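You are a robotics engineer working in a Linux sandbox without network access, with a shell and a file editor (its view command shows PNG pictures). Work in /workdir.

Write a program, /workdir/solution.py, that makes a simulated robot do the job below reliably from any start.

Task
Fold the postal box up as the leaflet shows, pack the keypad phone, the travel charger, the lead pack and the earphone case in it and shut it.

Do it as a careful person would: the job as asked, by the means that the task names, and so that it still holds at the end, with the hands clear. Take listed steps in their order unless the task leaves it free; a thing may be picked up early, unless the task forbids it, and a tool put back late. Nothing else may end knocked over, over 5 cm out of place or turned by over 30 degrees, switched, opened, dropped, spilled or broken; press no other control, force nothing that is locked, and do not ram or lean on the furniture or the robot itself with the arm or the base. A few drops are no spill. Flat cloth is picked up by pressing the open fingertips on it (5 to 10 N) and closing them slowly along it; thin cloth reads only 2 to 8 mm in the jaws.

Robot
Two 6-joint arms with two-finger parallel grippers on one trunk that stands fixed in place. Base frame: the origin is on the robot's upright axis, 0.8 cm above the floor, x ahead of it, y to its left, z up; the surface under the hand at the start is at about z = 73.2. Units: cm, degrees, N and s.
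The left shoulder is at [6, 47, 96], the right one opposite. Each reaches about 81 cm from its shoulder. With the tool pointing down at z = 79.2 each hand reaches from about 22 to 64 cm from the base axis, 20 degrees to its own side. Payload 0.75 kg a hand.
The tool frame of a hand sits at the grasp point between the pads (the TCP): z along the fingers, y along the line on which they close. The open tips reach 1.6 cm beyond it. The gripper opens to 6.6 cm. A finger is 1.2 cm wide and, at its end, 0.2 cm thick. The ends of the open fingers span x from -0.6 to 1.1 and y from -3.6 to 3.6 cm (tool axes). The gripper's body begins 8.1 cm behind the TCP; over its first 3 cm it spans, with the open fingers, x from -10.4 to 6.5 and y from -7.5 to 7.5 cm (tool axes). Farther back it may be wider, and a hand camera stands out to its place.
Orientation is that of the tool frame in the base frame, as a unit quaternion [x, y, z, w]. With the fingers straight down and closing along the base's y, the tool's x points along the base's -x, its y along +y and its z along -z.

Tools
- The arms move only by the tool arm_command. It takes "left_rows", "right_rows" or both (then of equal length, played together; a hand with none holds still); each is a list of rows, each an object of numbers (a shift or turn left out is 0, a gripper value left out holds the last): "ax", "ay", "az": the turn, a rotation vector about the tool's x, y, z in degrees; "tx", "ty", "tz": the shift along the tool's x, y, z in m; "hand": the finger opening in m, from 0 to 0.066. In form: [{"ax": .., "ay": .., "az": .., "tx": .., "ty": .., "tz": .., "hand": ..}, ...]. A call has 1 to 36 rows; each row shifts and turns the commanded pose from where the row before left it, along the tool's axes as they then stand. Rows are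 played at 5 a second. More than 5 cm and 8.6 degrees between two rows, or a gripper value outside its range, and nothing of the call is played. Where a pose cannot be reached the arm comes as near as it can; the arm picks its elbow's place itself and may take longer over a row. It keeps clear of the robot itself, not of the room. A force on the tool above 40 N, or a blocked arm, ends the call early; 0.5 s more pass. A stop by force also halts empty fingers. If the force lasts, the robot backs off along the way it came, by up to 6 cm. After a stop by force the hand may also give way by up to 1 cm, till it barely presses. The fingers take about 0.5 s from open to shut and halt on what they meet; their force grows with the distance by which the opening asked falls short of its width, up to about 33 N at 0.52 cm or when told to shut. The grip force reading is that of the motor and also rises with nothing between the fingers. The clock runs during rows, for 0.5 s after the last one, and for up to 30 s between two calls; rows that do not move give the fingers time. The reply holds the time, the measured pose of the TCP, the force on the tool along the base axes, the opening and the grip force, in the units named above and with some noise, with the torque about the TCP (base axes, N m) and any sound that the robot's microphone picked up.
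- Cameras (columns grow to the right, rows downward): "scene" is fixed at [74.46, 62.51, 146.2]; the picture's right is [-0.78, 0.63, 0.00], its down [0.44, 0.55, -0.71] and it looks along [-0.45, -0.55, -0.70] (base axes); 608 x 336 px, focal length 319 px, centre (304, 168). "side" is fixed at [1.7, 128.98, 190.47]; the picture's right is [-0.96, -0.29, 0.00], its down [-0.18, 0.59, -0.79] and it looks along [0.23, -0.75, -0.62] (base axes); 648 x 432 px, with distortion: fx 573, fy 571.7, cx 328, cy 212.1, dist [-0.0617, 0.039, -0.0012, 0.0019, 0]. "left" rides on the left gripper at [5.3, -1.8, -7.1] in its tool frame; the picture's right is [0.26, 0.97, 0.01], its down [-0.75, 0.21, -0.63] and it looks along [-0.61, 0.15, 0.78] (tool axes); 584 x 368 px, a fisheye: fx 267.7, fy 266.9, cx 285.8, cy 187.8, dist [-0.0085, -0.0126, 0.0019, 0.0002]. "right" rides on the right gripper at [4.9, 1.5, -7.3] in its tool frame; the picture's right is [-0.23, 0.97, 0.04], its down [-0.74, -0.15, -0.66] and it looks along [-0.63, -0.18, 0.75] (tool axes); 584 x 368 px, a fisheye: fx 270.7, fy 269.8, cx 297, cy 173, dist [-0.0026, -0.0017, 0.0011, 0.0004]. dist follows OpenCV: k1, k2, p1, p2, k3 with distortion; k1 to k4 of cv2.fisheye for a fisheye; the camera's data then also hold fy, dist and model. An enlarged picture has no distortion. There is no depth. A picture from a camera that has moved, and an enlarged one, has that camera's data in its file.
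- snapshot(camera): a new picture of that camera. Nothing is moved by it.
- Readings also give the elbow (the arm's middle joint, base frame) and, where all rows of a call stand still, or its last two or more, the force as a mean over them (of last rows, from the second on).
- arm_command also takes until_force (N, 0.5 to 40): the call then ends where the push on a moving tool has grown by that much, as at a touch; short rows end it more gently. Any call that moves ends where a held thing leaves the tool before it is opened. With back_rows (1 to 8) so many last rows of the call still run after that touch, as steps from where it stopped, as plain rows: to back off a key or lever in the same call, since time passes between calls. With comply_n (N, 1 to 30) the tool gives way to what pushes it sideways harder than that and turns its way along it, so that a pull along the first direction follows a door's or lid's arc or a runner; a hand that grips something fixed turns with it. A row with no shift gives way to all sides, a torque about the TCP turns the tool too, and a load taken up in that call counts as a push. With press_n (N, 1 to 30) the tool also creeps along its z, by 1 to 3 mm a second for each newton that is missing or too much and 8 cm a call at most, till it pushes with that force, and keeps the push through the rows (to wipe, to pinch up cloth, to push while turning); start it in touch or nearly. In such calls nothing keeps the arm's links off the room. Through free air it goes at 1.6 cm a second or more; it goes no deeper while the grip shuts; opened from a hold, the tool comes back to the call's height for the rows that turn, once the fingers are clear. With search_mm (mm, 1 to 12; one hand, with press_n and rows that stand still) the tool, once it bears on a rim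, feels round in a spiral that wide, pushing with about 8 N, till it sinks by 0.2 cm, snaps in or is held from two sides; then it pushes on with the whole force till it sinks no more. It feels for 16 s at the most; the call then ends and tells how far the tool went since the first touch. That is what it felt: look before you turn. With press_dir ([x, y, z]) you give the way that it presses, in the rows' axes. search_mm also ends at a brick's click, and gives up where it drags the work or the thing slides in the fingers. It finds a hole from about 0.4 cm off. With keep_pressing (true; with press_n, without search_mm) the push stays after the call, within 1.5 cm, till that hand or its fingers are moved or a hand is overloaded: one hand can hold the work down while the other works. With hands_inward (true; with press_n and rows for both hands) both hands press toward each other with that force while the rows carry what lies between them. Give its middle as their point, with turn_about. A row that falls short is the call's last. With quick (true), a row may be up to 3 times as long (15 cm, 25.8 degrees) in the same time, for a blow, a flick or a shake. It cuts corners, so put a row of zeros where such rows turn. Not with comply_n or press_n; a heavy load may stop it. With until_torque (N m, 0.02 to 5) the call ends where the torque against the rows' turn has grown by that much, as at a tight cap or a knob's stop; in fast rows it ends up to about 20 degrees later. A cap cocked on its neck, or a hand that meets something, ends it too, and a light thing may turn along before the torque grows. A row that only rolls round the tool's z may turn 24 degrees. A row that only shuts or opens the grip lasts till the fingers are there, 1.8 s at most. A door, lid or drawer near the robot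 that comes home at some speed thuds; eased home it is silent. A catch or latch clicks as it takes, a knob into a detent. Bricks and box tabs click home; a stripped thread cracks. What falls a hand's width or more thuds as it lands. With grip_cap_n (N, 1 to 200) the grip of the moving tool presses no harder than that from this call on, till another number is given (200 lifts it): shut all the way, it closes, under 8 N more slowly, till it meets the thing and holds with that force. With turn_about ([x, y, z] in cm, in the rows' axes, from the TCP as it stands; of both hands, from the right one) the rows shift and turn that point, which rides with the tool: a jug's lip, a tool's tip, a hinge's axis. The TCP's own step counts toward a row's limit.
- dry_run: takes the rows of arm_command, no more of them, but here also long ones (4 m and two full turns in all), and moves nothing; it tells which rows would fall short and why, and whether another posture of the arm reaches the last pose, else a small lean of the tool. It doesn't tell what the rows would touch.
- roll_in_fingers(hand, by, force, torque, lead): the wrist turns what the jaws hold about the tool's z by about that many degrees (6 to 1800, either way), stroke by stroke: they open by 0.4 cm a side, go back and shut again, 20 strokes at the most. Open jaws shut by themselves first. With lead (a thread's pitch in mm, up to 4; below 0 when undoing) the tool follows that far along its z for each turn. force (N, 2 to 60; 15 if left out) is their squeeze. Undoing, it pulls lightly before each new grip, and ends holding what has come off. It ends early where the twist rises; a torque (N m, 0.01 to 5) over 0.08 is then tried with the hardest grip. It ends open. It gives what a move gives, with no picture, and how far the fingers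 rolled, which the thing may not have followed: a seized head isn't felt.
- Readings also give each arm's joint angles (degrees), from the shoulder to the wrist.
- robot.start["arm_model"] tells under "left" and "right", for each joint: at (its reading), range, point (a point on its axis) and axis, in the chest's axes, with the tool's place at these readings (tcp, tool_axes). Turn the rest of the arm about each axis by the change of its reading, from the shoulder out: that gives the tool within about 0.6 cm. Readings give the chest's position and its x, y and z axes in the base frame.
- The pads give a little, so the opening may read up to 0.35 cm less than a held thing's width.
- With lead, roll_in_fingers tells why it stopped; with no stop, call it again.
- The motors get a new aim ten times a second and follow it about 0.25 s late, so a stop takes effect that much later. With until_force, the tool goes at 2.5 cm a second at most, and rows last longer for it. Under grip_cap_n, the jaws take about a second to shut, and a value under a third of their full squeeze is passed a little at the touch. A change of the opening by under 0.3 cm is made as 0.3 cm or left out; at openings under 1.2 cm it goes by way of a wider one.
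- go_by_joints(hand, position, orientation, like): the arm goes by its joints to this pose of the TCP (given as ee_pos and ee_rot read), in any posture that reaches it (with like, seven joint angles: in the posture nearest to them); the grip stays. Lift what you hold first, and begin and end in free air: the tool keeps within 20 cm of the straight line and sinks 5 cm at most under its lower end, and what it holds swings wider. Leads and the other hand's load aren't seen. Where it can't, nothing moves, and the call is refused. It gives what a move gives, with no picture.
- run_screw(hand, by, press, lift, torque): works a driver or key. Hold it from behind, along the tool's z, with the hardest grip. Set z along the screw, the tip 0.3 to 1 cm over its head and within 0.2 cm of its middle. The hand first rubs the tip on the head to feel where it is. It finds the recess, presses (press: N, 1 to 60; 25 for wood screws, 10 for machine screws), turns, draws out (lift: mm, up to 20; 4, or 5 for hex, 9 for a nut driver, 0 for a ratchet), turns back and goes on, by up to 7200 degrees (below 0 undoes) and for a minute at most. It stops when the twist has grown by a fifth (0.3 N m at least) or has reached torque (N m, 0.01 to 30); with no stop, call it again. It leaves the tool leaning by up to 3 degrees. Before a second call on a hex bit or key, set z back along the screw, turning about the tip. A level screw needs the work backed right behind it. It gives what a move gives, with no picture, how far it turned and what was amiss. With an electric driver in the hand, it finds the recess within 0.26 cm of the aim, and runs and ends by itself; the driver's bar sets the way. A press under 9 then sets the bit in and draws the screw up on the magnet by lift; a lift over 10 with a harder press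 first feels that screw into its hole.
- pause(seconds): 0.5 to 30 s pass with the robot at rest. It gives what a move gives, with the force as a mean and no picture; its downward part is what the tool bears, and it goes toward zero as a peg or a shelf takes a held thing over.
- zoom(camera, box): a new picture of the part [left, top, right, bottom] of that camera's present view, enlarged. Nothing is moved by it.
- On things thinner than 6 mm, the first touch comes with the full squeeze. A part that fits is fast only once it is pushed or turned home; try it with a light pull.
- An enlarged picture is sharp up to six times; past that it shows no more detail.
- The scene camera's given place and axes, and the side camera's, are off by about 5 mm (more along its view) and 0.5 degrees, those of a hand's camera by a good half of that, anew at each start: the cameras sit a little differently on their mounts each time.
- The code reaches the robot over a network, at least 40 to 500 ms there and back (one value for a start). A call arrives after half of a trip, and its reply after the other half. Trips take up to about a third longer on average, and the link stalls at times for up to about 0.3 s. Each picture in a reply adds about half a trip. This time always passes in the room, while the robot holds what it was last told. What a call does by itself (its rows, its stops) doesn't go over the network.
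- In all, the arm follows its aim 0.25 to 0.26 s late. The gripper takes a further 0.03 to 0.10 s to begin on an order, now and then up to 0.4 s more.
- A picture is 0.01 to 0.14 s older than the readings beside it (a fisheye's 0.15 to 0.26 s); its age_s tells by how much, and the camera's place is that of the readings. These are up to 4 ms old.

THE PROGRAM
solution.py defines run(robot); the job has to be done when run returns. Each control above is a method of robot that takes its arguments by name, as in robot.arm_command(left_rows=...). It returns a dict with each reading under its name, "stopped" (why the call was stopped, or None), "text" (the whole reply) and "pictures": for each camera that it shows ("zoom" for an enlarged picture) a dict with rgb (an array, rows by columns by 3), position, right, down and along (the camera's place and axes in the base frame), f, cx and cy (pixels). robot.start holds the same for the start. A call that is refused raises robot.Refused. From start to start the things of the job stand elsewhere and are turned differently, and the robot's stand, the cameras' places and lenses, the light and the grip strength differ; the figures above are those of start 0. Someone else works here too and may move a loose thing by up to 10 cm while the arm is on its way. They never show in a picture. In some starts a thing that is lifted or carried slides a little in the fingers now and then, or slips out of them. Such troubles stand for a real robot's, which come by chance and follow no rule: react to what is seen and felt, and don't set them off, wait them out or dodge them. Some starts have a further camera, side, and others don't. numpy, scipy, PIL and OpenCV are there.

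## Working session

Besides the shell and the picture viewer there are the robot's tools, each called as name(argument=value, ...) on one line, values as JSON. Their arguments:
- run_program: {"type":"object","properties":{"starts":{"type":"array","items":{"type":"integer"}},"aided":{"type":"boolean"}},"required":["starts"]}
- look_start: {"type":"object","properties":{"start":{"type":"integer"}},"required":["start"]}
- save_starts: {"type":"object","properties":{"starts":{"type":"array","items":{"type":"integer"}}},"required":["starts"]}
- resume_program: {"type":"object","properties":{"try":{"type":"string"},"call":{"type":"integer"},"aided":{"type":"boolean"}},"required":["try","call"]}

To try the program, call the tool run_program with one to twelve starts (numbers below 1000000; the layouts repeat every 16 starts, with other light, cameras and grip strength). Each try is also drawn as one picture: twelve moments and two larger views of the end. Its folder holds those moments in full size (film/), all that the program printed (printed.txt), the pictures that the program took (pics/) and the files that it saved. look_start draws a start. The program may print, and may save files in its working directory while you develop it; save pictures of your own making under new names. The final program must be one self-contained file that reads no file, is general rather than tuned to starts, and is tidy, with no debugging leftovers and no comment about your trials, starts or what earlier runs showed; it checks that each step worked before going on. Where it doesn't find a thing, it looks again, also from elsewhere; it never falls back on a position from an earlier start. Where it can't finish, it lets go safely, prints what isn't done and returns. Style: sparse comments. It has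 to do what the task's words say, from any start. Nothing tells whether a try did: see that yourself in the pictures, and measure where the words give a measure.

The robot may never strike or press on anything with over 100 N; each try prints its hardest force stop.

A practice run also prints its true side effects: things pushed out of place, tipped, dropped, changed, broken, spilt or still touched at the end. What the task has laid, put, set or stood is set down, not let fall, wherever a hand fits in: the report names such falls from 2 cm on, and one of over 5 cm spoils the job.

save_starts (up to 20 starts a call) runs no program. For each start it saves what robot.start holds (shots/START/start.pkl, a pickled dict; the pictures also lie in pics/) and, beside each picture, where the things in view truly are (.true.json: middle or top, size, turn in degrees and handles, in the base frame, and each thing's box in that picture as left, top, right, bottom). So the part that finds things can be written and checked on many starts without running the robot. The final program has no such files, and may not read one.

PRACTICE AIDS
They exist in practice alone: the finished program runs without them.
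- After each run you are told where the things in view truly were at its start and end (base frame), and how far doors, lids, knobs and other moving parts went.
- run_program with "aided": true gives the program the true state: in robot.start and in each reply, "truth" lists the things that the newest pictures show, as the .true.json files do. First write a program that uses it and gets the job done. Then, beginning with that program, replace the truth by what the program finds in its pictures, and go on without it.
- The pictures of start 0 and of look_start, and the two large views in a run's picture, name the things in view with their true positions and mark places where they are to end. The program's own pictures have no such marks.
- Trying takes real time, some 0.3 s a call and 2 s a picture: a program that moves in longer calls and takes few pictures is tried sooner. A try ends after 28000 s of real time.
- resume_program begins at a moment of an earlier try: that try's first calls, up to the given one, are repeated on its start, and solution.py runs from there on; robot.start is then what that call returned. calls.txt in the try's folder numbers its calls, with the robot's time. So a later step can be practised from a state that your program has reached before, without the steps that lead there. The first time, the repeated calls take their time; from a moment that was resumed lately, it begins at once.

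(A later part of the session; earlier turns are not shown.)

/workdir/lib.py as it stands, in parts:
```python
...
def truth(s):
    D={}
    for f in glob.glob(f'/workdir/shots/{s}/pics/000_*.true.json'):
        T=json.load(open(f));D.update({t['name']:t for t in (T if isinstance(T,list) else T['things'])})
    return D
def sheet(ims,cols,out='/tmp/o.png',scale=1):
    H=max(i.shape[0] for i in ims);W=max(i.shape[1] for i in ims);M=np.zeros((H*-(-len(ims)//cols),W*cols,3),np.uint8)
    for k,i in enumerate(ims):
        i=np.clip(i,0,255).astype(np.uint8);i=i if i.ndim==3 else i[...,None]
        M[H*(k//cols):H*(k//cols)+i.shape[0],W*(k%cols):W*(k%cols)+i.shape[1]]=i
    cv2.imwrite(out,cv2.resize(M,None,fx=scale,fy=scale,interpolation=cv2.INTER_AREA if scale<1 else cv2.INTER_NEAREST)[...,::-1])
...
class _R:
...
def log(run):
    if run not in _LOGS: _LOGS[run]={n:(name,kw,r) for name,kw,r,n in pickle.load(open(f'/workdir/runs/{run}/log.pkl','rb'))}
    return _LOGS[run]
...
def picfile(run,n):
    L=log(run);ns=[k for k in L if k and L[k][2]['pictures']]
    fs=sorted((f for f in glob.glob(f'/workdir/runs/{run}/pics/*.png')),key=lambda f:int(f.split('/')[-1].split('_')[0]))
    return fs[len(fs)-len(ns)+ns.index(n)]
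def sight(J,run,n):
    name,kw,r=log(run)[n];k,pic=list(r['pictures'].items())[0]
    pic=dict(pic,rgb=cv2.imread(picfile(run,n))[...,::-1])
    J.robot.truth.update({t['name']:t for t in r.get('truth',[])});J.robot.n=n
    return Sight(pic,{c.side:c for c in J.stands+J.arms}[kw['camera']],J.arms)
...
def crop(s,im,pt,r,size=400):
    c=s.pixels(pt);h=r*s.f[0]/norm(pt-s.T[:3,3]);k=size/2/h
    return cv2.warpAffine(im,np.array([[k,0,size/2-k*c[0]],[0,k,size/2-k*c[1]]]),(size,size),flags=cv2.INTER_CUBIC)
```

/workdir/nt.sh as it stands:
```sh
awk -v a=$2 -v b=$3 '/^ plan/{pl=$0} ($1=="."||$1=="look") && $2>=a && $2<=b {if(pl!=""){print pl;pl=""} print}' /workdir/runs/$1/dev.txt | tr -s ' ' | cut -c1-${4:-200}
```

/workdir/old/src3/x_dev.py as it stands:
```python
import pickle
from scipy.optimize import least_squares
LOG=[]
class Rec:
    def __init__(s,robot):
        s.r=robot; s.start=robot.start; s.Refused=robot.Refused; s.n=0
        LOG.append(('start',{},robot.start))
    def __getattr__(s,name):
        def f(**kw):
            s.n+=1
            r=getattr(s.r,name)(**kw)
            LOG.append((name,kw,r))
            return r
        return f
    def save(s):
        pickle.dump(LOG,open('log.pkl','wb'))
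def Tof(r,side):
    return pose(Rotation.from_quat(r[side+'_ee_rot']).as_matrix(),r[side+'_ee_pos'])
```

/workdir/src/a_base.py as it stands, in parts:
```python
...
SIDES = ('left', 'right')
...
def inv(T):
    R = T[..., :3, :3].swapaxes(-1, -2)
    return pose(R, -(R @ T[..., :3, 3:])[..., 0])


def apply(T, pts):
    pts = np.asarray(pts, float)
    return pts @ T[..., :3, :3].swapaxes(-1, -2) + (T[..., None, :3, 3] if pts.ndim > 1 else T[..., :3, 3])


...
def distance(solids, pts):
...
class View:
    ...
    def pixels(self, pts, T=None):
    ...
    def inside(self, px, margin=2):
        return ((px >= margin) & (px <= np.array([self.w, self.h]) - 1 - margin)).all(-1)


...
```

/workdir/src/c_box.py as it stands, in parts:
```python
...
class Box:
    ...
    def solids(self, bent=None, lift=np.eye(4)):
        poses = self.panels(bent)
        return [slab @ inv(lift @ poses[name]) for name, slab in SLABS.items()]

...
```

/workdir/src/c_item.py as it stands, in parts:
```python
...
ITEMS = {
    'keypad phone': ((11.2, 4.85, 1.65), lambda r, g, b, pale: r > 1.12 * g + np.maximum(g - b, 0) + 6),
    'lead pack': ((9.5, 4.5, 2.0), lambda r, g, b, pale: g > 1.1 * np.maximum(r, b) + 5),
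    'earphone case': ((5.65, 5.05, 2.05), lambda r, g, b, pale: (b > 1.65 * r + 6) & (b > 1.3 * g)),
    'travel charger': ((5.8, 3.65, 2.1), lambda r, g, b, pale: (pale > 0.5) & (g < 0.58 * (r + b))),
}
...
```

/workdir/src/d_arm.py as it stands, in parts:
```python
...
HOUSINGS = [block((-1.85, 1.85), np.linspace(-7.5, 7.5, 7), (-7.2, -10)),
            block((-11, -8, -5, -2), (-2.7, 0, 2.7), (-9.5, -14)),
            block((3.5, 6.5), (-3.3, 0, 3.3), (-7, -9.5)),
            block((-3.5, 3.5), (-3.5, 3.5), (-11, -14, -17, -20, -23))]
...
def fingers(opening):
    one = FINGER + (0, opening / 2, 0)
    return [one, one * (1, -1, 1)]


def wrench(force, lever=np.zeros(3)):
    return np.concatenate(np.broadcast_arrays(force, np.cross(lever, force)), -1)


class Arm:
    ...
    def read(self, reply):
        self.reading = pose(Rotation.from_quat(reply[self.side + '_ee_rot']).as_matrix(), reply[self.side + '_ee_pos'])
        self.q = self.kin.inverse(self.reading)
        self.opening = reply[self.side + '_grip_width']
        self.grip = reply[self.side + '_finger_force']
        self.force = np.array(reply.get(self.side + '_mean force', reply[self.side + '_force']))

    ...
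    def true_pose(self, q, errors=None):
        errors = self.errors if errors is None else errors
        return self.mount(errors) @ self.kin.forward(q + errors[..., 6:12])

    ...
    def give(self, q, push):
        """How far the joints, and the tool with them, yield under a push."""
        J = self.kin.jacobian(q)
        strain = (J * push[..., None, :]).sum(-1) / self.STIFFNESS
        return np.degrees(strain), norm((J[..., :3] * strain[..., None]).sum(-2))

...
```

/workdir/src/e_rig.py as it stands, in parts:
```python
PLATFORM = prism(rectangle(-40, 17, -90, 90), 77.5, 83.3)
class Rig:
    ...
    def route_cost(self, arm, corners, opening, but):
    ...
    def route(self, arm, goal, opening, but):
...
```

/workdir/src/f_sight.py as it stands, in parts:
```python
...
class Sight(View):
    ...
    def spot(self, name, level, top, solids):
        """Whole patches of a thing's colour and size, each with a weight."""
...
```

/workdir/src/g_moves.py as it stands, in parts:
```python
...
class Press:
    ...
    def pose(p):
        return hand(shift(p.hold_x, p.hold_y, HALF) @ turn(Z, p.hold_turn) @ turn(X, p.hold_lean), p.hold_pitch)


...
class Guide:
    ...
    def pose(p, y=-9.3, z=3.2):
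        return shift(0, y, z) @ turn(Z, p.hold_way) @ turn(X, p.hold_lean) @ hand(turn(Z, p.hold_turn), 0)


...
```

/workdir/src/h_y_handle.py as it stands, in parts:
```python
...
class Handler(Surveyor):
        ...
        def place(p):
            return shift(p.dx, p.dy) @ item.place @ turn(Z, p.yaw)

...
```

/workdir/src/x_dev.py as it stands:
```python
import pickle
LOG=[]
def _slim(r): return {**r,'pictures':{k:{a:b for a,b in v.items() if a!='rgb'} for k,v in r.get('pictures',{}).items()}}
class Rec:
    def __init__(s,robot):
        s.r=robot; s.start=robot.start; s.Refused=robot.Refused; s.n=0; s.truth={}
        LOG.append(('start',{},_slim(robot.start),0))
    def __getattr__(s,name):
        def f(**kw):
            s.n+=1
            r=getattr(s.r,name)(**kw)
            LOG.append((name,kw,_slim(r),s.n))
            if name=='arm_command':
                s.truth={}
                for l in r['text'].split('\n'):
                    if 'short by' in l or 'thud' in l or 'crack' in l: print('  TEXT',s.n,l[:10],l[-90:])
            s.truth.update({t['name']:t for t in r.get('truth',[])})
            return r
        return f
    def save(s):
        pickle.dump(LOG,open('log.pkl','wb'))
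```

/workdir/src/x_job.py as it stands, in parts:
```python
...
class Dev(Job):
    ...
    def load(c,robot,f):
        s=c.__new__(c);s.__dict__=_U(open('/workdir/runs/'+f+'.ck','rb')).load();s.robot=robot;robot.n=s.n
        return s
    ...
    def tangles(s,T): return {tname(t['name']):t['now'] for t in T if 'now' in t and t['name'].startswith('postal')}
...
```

```bash
cd /workdir; bash nt.sh 079_start28 752 772 130; bash nt.sh 079_start28 830 905 130; python - <<'E'
exec(open('/workdir/lib.py').read())
L=log('079_start28')
for n in range(758,768): r=L[n][2];print(n,r['left_force'],r['right_force'],r['left_grip_width'],r['left_finger_force'],r['right_finger_force'],r['stopped'])
for n in range(1303,1326):
    r=L[n][2];T={t['name']:t for t in r.get('truth',[])}
    print(n,L[n][0][:4],r.get('right_ee_pos'),r.get('right_grip_width'),[(T[k]['centre'],T[k]['yaw'],T[k]['tilt']) for k in('travel charger','postal box') if k in T])
ns=[n for n in L if 1302<n<1334 and L[n][2]['pictures']]
sheet([cv2.imread(picfile('079_start28',n))[...,::-1] for n in ns[:8]],3,scale=.8)
E
```

```text
 plan along=2.1 pitch=12.9 lean=-35.9 last_lean=-38.2 spin=0.0 hx=1.7 hy=3.9 hturn=56.1 hlean=1.0 hpitch=23.1 fault=0.2 score=0.4 
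 look 752 [41.1 3.9] -158.0 d0.16 ag0.85 rim=84/70! inner=95/108! front ear+=81/90!
 . 756 front 89/90 e [-0.2 0.3 0.1] w 5.28 m0.0 box [-0.1 -0. 0. ] -1 0 
 . 757 front 89/90 e [-0.2 0.4 0.1] w 4.53 m-0.9 box [-0.1 -0. 0. ] -1 0 
 . 758 front 90/90 rim 83/70 inner 2/108 e [-0.1 0.4 0.3] w 3.88 m0.0 box [-0.2 0. 0. ] -1 0 
 . 759 front 90/90 rim 91/70 inner 21/108 e [ 0.2 -0. -0.7] w 3.27 m1.0 box [-0. 0.1 0. ] -1 0 
 . 760 front 90/90 rim 92/70 inner 52/108 e [-0.3 -0.2 -0.4] w 3.27 m-1.6 box [-0. 0.1 0. ] -1 0 
 . 761 front 90/90 rim 92/70 inner 58/108 e [-0.5 -0.1 -0. ] w 3.98 m-3.7 box [-0. 0.1 0. ] -1 0 
 . 763 front 90/90 rim 72/76 inner 108/104 e [-0.4 0.1 -0.3] w 1.52 m0.0 box [-0.1 -0. 0. ] -1 0 
 . 765 front 90/91 rim 84/80 inner 96/101 e [-0.5 0.2 0.2] w 2.12 m0.0 box [-0.1 -0. 0.2] -1 1 CLICK
 look 772 [41.5 3.6] -159.0 d0.21 ag0.79 front=89/90 inner=45/99! rim=84/80!
 plan along=0.4 pitch=4.3 lean=-31.7 last_lean=-14.6 spin=180.0 hx=-5.4 hy=20.1 hturn=-144.3 hlean=18.1 hpitch=-8.9 fault=0.0 scor
 look 831 [50. 16.8] 163.0 d0.14 ag0.88 
 . 836 e [-0.3 -0.3 -0.1] w 6.6 m0.0 box [-0.3 -0. 0. ] 0 0 
 . 837 wing+ 38/1 e [-4.5 -4.1 0. ] w 6.58 m0.0 box [-1.4 -0.2 0. ] -2 0 
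 . 838 e [ 0. -0. 0.1] w 6.58 m0.0 box [-1.4 -0.2 0. ] -2 0 
 look 842 [51.2 16.5] 162.0 d0.19 ag0.90 wing+=-0/1
 . 847 e [-2. -1.4 0.3] w 6.6 m0.0 box [-2.8 -0.5 0. ] -3 0 
 . 848 wing+ 38/51 e [-2.8 -2. 0.4] w 6.6 m0.0 box [-3.5 -0.6 0. ] -4 0 
 . 849 e [-0.2 0.1 0.4] w 6.58 m0.0 box [-3.5 -0.6 0. ] -4 0 
 look 853 [54.6 16. ] 159.0 d0.10 ag0.90 wing+=23/23
 . 858 wing+ 33/32 e [ 0.2 -0. -0. ] w 6.6 m0.0 box [-0.1 -0.1 0. ] 0 0 
 . 859 wing+ 53/47 e [ 0.5 -0. -0.3] w 6.6 m0.3 box [-0.1 -0.1 0. ] 0 0 
 . 860 wing+ 73/70 e [ 0.2 -0. 0.1] w 6.6 m1.1 box [-0.1 -0.1 0. ] 0 0 
 . 861 wing+ 92/91 e [0. 0. 0.4] w 6.55 m1.3 box [-0.1 -0.1 0. ] 0 0 
 . 862 wing+ 112/117 e [-0.5 -0. 0.5] w 4.62 m1.3 box [-0.1 -0.1 0. ] 0 0 
 . 863 wing+ 132/134 e [-0.5 -0.2 0.3] w 2.92 m0.8 box [-0.1 -0.1 0. ] 0 0 
 . 864 wing+ 152/137 e [-0.2 -0.1 0.9] w 2.98 m0.4 box [-0.1 -0.1 0. ] 0 0 
 . 865 wing+ 172/138 e [-0.4 0.1 1.6] w 2.95 m2.3 box [-0.5 0.1 0. ] 0 0 
 . 866 wing+ 172/138 e [-0.4 0.1 1.6] w 2.95 m7.5 box [-0.5 0.1 0. ] 0 0 
 . 867 wing+ 172/138 e [-0.4 0.1 1.6] w 2.95 m12.6 box [-0.5 0.1 0. ] 0 0 
 . 868 wing+ 79/80 e [ 0.2 0.1 -0.2] w 6.55 m0.0 box [-0.5 0.1 0. ] 0 0 
 look 875 [55.1 15.7] 159.0 d0.18 ag0.93 wing+=82/80
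 plan along=1.5 pitch=16.1 lean=-28.5 last_lean=-8.4 spin=180.0 hx=-2.1 hy=23.7 hturn=-100.5 hlean=10.6 hpitch=-15.9 fault=0.0 sco
 look 886 [55.1 15.7] 159.0 d0.12 ag0.89 front ear+=83/90!
 . 891 wing+ 90/88 e [0. 0.2 0. ] w 6.55 m0.0 box [-0.1 -0. 0. ] 0 0 
 . 892 wing+ 110/109 e [-0.2 0.2 0.2] w 4.9 m0.1 box [-0.1 -0. 0. ] 0 0 
 . 893 wing+ 129/129 e [-0.4 0.1 0.4] w 3.1 m-0.1 box [-0.1 -0. 0. ] 0 0 
 . 894 wing+ 149/145 e [-0.4 0.1 0.4] w 3.05 m-0.3 box [-0.1 -0. 0. ] 0 0 
 . 895 wing+ 169/164 e [-0.4 0. 0.2] w 3.05 m-0.1 box [-0.1 -0. 0. ] 0 0 
 . 896 wing+ 174/168 e [-0.4 0. 0.2] w 3.02 m0.3 box [-0.1 -0. 0. ] 0 0 
 . 897 wing+ 174/170 e [-0.3 -0. 0.1] w 3.02 m0.8 box [-0.1 -0. 0. ] 0 0 
 . 898 wing+ 80/96 e [-0.2 0. -0.2] w 6.4 m0.0 box [-0.1 -0. 0. ] 0 0 
 look 905 [55.1 15.7] 159.0 d0.12 ag0.91 wing+=95/96
758 [-9.0, 10.4, 4.5] [6.5, 2.7, 25.8] 3.88 1.7 0.0 None
759 [-7.3, 7.5, 1.7] [-0.1, 2.0, 26.5] 3.27 0.0 0.1 None
760 [-10.0, 10.1, 2.5] [5.3, 8.1, 24.6] 3.27 0.0 0.0 None
761 [-12.3, 13.0, 4.4] [5.4, 8.0, 24.9] 3.98 0.1 0.1 None
762 [3.2, -2.4, 0.5] [-2.8, -4.1, 3.2] 1.5 7.1 0.1 stopped in row 6 (left hand): the held thing left the tool; the commanded pose is now the measured one
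763 [13.0, -16.6, -8.0] [4.0, 8.3, 23.0] 1.52 7.7 0.0 None
764 [9.0, -11.9, -1.8] [3.8, 7.4, 24.7] 1.4 29.7 0.0 None
765 [-16.5, 17.1, 9.8] [4.0, 6.5, 24.0] 2.12 32.4 0.0 None
766 [11.2, -12.4, -1.5] [-1.2, -2.7, 2.0] 2.48 1.4 0.2 stopped in row 2 (right hand): the force on the tool passed its limit at 40 N (the readings are from after the stop); the commanded pose is now the measured one
767 [13.7, -14.3, -0.8] [-0.9, -2.2, 2.0] 2.45 0.0 0.0 None
1303 snap None None [([47.7, -45.6, 74.5], 55.0, 0), ([44.7, -2.7, 73.6], -164.0, 0)]
1304 arm_ [50.67, -42.09, 84.84] 6.58 [([47.7, -45.6, 74.5], 55.0, 0), ([44.7, -2.7, 73.6], -164.0, 0)]
1305 arm_ [45.88, -43.87, 86.41] 6.58 [([47.7, -45.6, 74.5], 55.0, 0), ([44.7, -2.7, 73.6], -164.0, 0)]
1306 snap None None [([47.7, -45.6, 74.5], 55.0, 0), ([44.7, -2.7, 73.6], -164.0, 0)]
1307 arm_ [47.95, -45.32, 81.24] 6.58 [([47.7, -45.6, 74.5], 55.0, 0), ([44.7, -2.7, 73.6], -164.0, 0)]
1308 arm_ [48.22, -45.31, 77.98] 6.58 [([47.7, -45.6, 74.5], 55.0, 0), ([44.7, -2.7, 73.6], -164.0, 0)]
1309 arm_ [47.84, -45.6, 77.6] 6.58 [([47.7, -45.6, 74.5], 55.0, 0), ([44.7, -2.7, 73.6], -164.0, 0)]
1310 arm_ [47.8, -45.83, 77.6] 6.58 [([47.7, -45.6, 74.5], 55.0, 0), ([44.7, -2.7, 73.6], -164.0, 0)]
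1311 arm_ [48.15, -45.86, 76.68] 6.58 [([47.7, -45.6, 74.5], 55.0, 0), ([44.7, -2.7, 73.6], -164.0, 0)]
1312 arm_ [48.16, -45.85, 75.95] 6.58 [([47.7, -45.6, 74.5], 55.0, 0), ([44.7, -2.7, 73.6], -164.0, 0)]
1313 arm_ [48.05, -45.9, 75.76] 3.5 [([47.7, -45.6, 74.5], 55.0, 0), ([44.7, -2.7, 73.6], -164.0, 0)]
1314 arm_ [48.01, -45.92, 76.44] 3.5 [([47.6, -45.7, 75.2], 55.0, 0), ([44.7, -2.7, 73.6], -164.0, 0)]
1315 arm_ [41.86, -16.64, 96.95] 3.5 [([42.2, -17.4, 95.7], -162.0, 2), ([44.7, -2.7, 73.6], -164.0, 0)]
1316 arm_ [38.49, 1.81, 82.69] 3.5 [([39.2, 1.5, 81.4], -75.0, 2), ([44.7, -2.7, 73.6], -164.0, 0)]
1317 arm_ [38.03, 2.18, 82.45] 3.5 [([38.7, 1.9, 81.1], -74.0, 1), ([44.7, -2.7, 73.6], -164.0, 0)]
1318 arm_ [37.72, 2.44, 82.23] 3.5 [([38.4, 2.2, 80.9], -74.0, 0), ([44.7, -2.7, 73.6], -164.0, 0)]
1319 arm_ [37.76, 3.89, 79.96] 3.6 [([38.4, 3.5, 79.5], -73.0, 12), ([44.7, -2.6, 75.2], -164.0, 11)]
1320 arm_ [37.62, 4.26, 79.83] 3.6 [([38.3, 3.9, 79.4], -73.0, 12), ([44.6, -2.4, 75.9], -164.0, 16)]
1321 arm_ [37.45, 4.85, 79.54] 3.6 [([38.1, 4.5, 79.2], -73.0, 13), ([44.5, -2.0, 77.0], -164.0, 24)]
1322 arm_ [37.43, 2.57, 75.43] 4.28 [([38.9, 1.4, 75.5], 75.0, 90), ([44.9, -3.5, 73.6], -164.0, 0)]
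1323 arm_ [37.43, 2.57, 75.43] 4.28 [([38.9, 1.4, 75.5], 76.0, 90), ([44.9, -3.5, 73.6], -164.0, 0)]
1324 arm_ [37.17, 1.91, 81.46] 4.3 [([38.8, 1.3, 75.5], 106.0, 90), ([44.9, -3.5, 73.6], -163.0, 0)]
1325 zoom None None [([38.8, 1.3, 75.5], 106.0, 90), ([44.9, -3.5, 73.6], -163.0, 0)]
```

View /tmp/o.png

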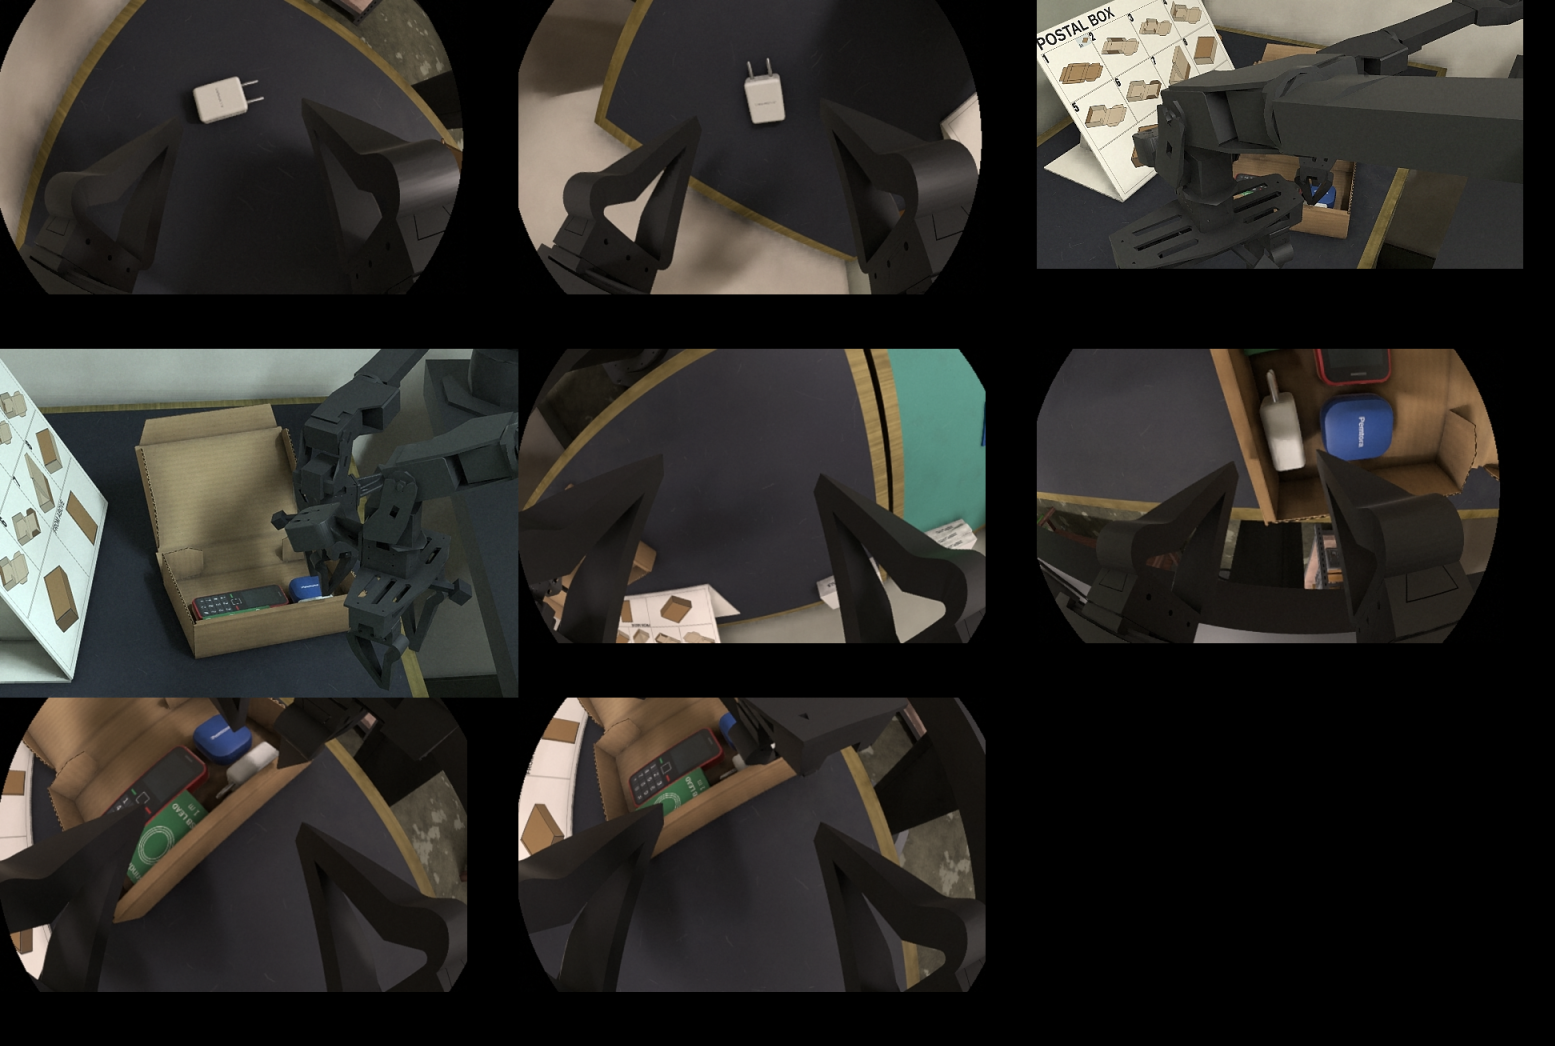

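```bash
cd /workdir; grep 'look 1301' runs/079_start28/dev.txt; python - <<'E'
exec(open('/workdir/lib.py').read())
R='079_start28';L=log(R)
for n in (1296,1297,1301,1302,1303):
    r=L[n][2];T={t['name']:t for t in r.get('truth',[])}
    print(n,[(k,len(v)) for k,v in L[n][1].items()],r.get('left_ee_pos'),r.get('right_ee_pos'),r.get('right_joint angles'),r.get('right_grip_width'),[(T[k]['centre'],T[k]['yaw'],T[k]['tilt']) for k in('postal box',) if k in T],Dev.tangles(None,T.values()).get('back'))
J=Dev.load(_R(),R+'/look1297');a=J.arms[1];g=np.array(L[1302][2]['right_joint angles'])[a.kin.used]
print(a.aim,g,J.route_cost(a,[a.aim,g],6.6,None),J.route(a,g,6.6,None))
for q in np.linspace(a.aim,g,13): print(a.true_pose(q)[:3,3],distance(J.box.solids(None,J.box.place),apply(a.true_pose(q),np.vstack(fingers(6.6)+HOUSINGS))).min().round(1),end=' ')
print()
for k in (827,838,849):
    J=Dev.load(_R(),R+'/look%d'%k)
    for a in J.arms: print(k,a.side,a.push[:3],a.give(a.aim,a.push)[1].round(1),a.aim.round(),apply(inv(J.box.place),a.pose[:3,3]),a.force,[a.give(a.aim,a.push+wrench(s*7*J.box.place[:3,0]))[1].round(1) for s in(1,-1)])
for n in (835,836,837,838,846,847,848): print(n,L[n][2]['left_force'],L[n][2]['right_force'])
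E
```

```text
  look 1301 [43.8  0.4] -164.0 d0.20 ag0.89  back ear+=91/86! back=29/34! lid=25/19!
1296 [('right_rows', 2)] [32.15, 36.09, 95.1] [33.77, -2.72, 77.9] [57.7, 46.0, 0.0, 73.2, 0.5, 59.7, -47.6] 3.98 [([44.1, 0.4, 73.6], -164.0, 0)] 33.9
1297 [('right_rows', 5)] [32.15, 36.09, 95.1] [33.66, -2.92, 83.85] [57.7, 40.6, 0.0, 71.1, 0.5, 68.0, -47.6] 3.98 [([44.1, 0.4, 73.6], -164.0, 0)] 33.9
1301 [('camera', 5)] None None None None [([44.1, 0.4, 73.6], -164.0, 0)] 33.9
1302 [('right_rows', 19)] [32.15, 36.09, 95.1] [50.66, -42.09, 84.84] [12.0, 53.6, 0.0, 53.1, -13.9, 109.7, -37.4] 6.58 [([44.7, -2.7, 73.6], -164.0, 0)] 23.4
1303 [('camera', 5)] None None None None [([44.7, -2.7, 73.6], -164.0, 0)] 23.4
[ 58.31  40.35  70.01   0.47  68.46 -47.5 ] [ 12.   53.6  53.1 -13.9 109.7 -37.4] 17.248729705810547 ([array([ 37.93,  24.14,  68.05,  -5.68,  99.85, -48.94]), array([ 12. ,  53.6,  53.1, -13.9, 109.7, -37.4])], np.float64(0.0))
[33.42 -2.61 84.57] 4.4 [36.27 -5.32 84.3 ] 4.2 [38.89 -8.22 84.08] 4.1 [ 41.26 -11.29  83.93] 2.3 [ 43.38 -14.5   83.84] 0.7 [ 45.22 -17.82  83.81] -0.1 [ 46.79 -21.24  83.83] -0.1 [ 48.08 -24.71  83.92] -0.0 [ 49.1  -28.22  84.06] -0.1 [ 49.84 -31.74  84.26] 0.0 [ 50.32 -35.24  84.51] 1.6 [ 50.53 -38.71  84.81] 3.8 [ 50.5  -42.11  85.16] 7.6 
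827 left [0. 0. 0.] 0.0 [ 61.  40.  74.   1.  59. -45.] [13.   20.67  8.91] [-6.5 10.7  1.9] [np.float64(4.8), np.float64(4.8)]
827 right [  0.     0.   -25.68] 6.6 [40. 57. 58. 18. 49. 13.] [-5.58 20.49  1.81] [-1.8  0.7 22.4] [np.float64(8.7), np.float64(9.9)]
838 left [0. 0. 0.] 0.0 [ 61.  48.  73.   1.  52. -45.] [12.36 21.49  2.32] [-7.7 12.   2.3] [np.float64(4.7), np.float64(4.7)]
838 right [ -0.    -0.   -25.68] 6.6 [40. 57. 58. 18. 49. 13.] [-5.02 20.69  1.79] [ 6.8  9.1 26. ] [np.float64(8.7), np.float64(9.9)]
849 left [0. 0. 0.] 0.0 [ 60.  49.  72.   1.  53. -48.] [12.12 21.61  2.65] [-7.7 11.8  3.7] [np.float64(4.5), np.float64(4.5)]
849 right [ -0.    -0.   -25.68] 6.6 [40. 57. 58. 18. 49. 13.] [-3.81 20.41  1.77] [-5.3  0.5 27. ] [np.float64(8.7), np.float64(10.0)]
835 [-3.8, 5.7, 2.4] [-1.4, 1.1, 22.1]
836 [-10.5, -5.3, -0.9] [14.5, 5.0, 13.9]
837 [-1.8, 5.6, -2.0] [6.6, -2.3, 14.1]
838 [-7.7, 12.0, 2.3] [6.8, 9.1, 26.0]
846 [-6.7, 11.9, 3.1] [6.0, 9.8, 26.5]
847 [-3.9, -10.2, -8.0] [5.5, -3.1, 11.9]
848 [-10.6, 5.8, -0.9] [3.1, -5.7, 11.1]
```

```bash
cd /workdir; cat > /tmp/a.py <<'E'
exec(open('/workdir/lib.py').read())
ims=[]
def go(R,ck,ns,name):
    J=Dev.load(_R(),R+'/'+ck);J.robot.truth={};L=log(R)
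    for n in ns:
        if L[n][0]=='arm_command':
            for a in J.arms:a.read(L[n][2])
        if L[n][0]!='snapshot' or L[n-1][0]!='arm_command' or L[n][1]['camera'] not in SIDES: continue
        s=sight(J,R,n);t=J.robot.truth.get(name)
        if not t or not s.inside(s.pixels(t['centre']),20): continue
        m=ITEMS[name][1](*cv2.split(s.colour),s.pale)&(s.open>0);im=s.colour.copy()*1.4;im2=im.copy();im2[m]=(255,255,0);im2[s.open<.5]*=.4
        f=s.spot(name,J.table,J.top,[PLATFORM]);print(n,len(f),end='; ')
        ims.append(np.hstack([crop(s,i,np.array(t['centre']),9,200) for i in (im,im2)]))
go('079_start28','look901',range(902,952),'keypad phone')
go('079_start28','look1160',range(1167,1215),'keypad phone')
go('079_start28','look1235',range(1240,1250),'keypad phone')
go('073_start24','look145',range(150,175),'lead pack')
sheet(ims[:24],4)
E
python /tmp/a.py
```

```text
911 0; 913 0; 919 0; 925 0; 931 0; 937 0; 943 0; 949 0; 951 1; 1168 0; 1170 0; 1178 0; 1184 0; 1190 0; 1198 0; 1206 0; 1212 0; 1214 1; 1241 0; 1243 0; 1249 1; 155 0; 157 0; 165 0; 171 1; 174 1; 
```

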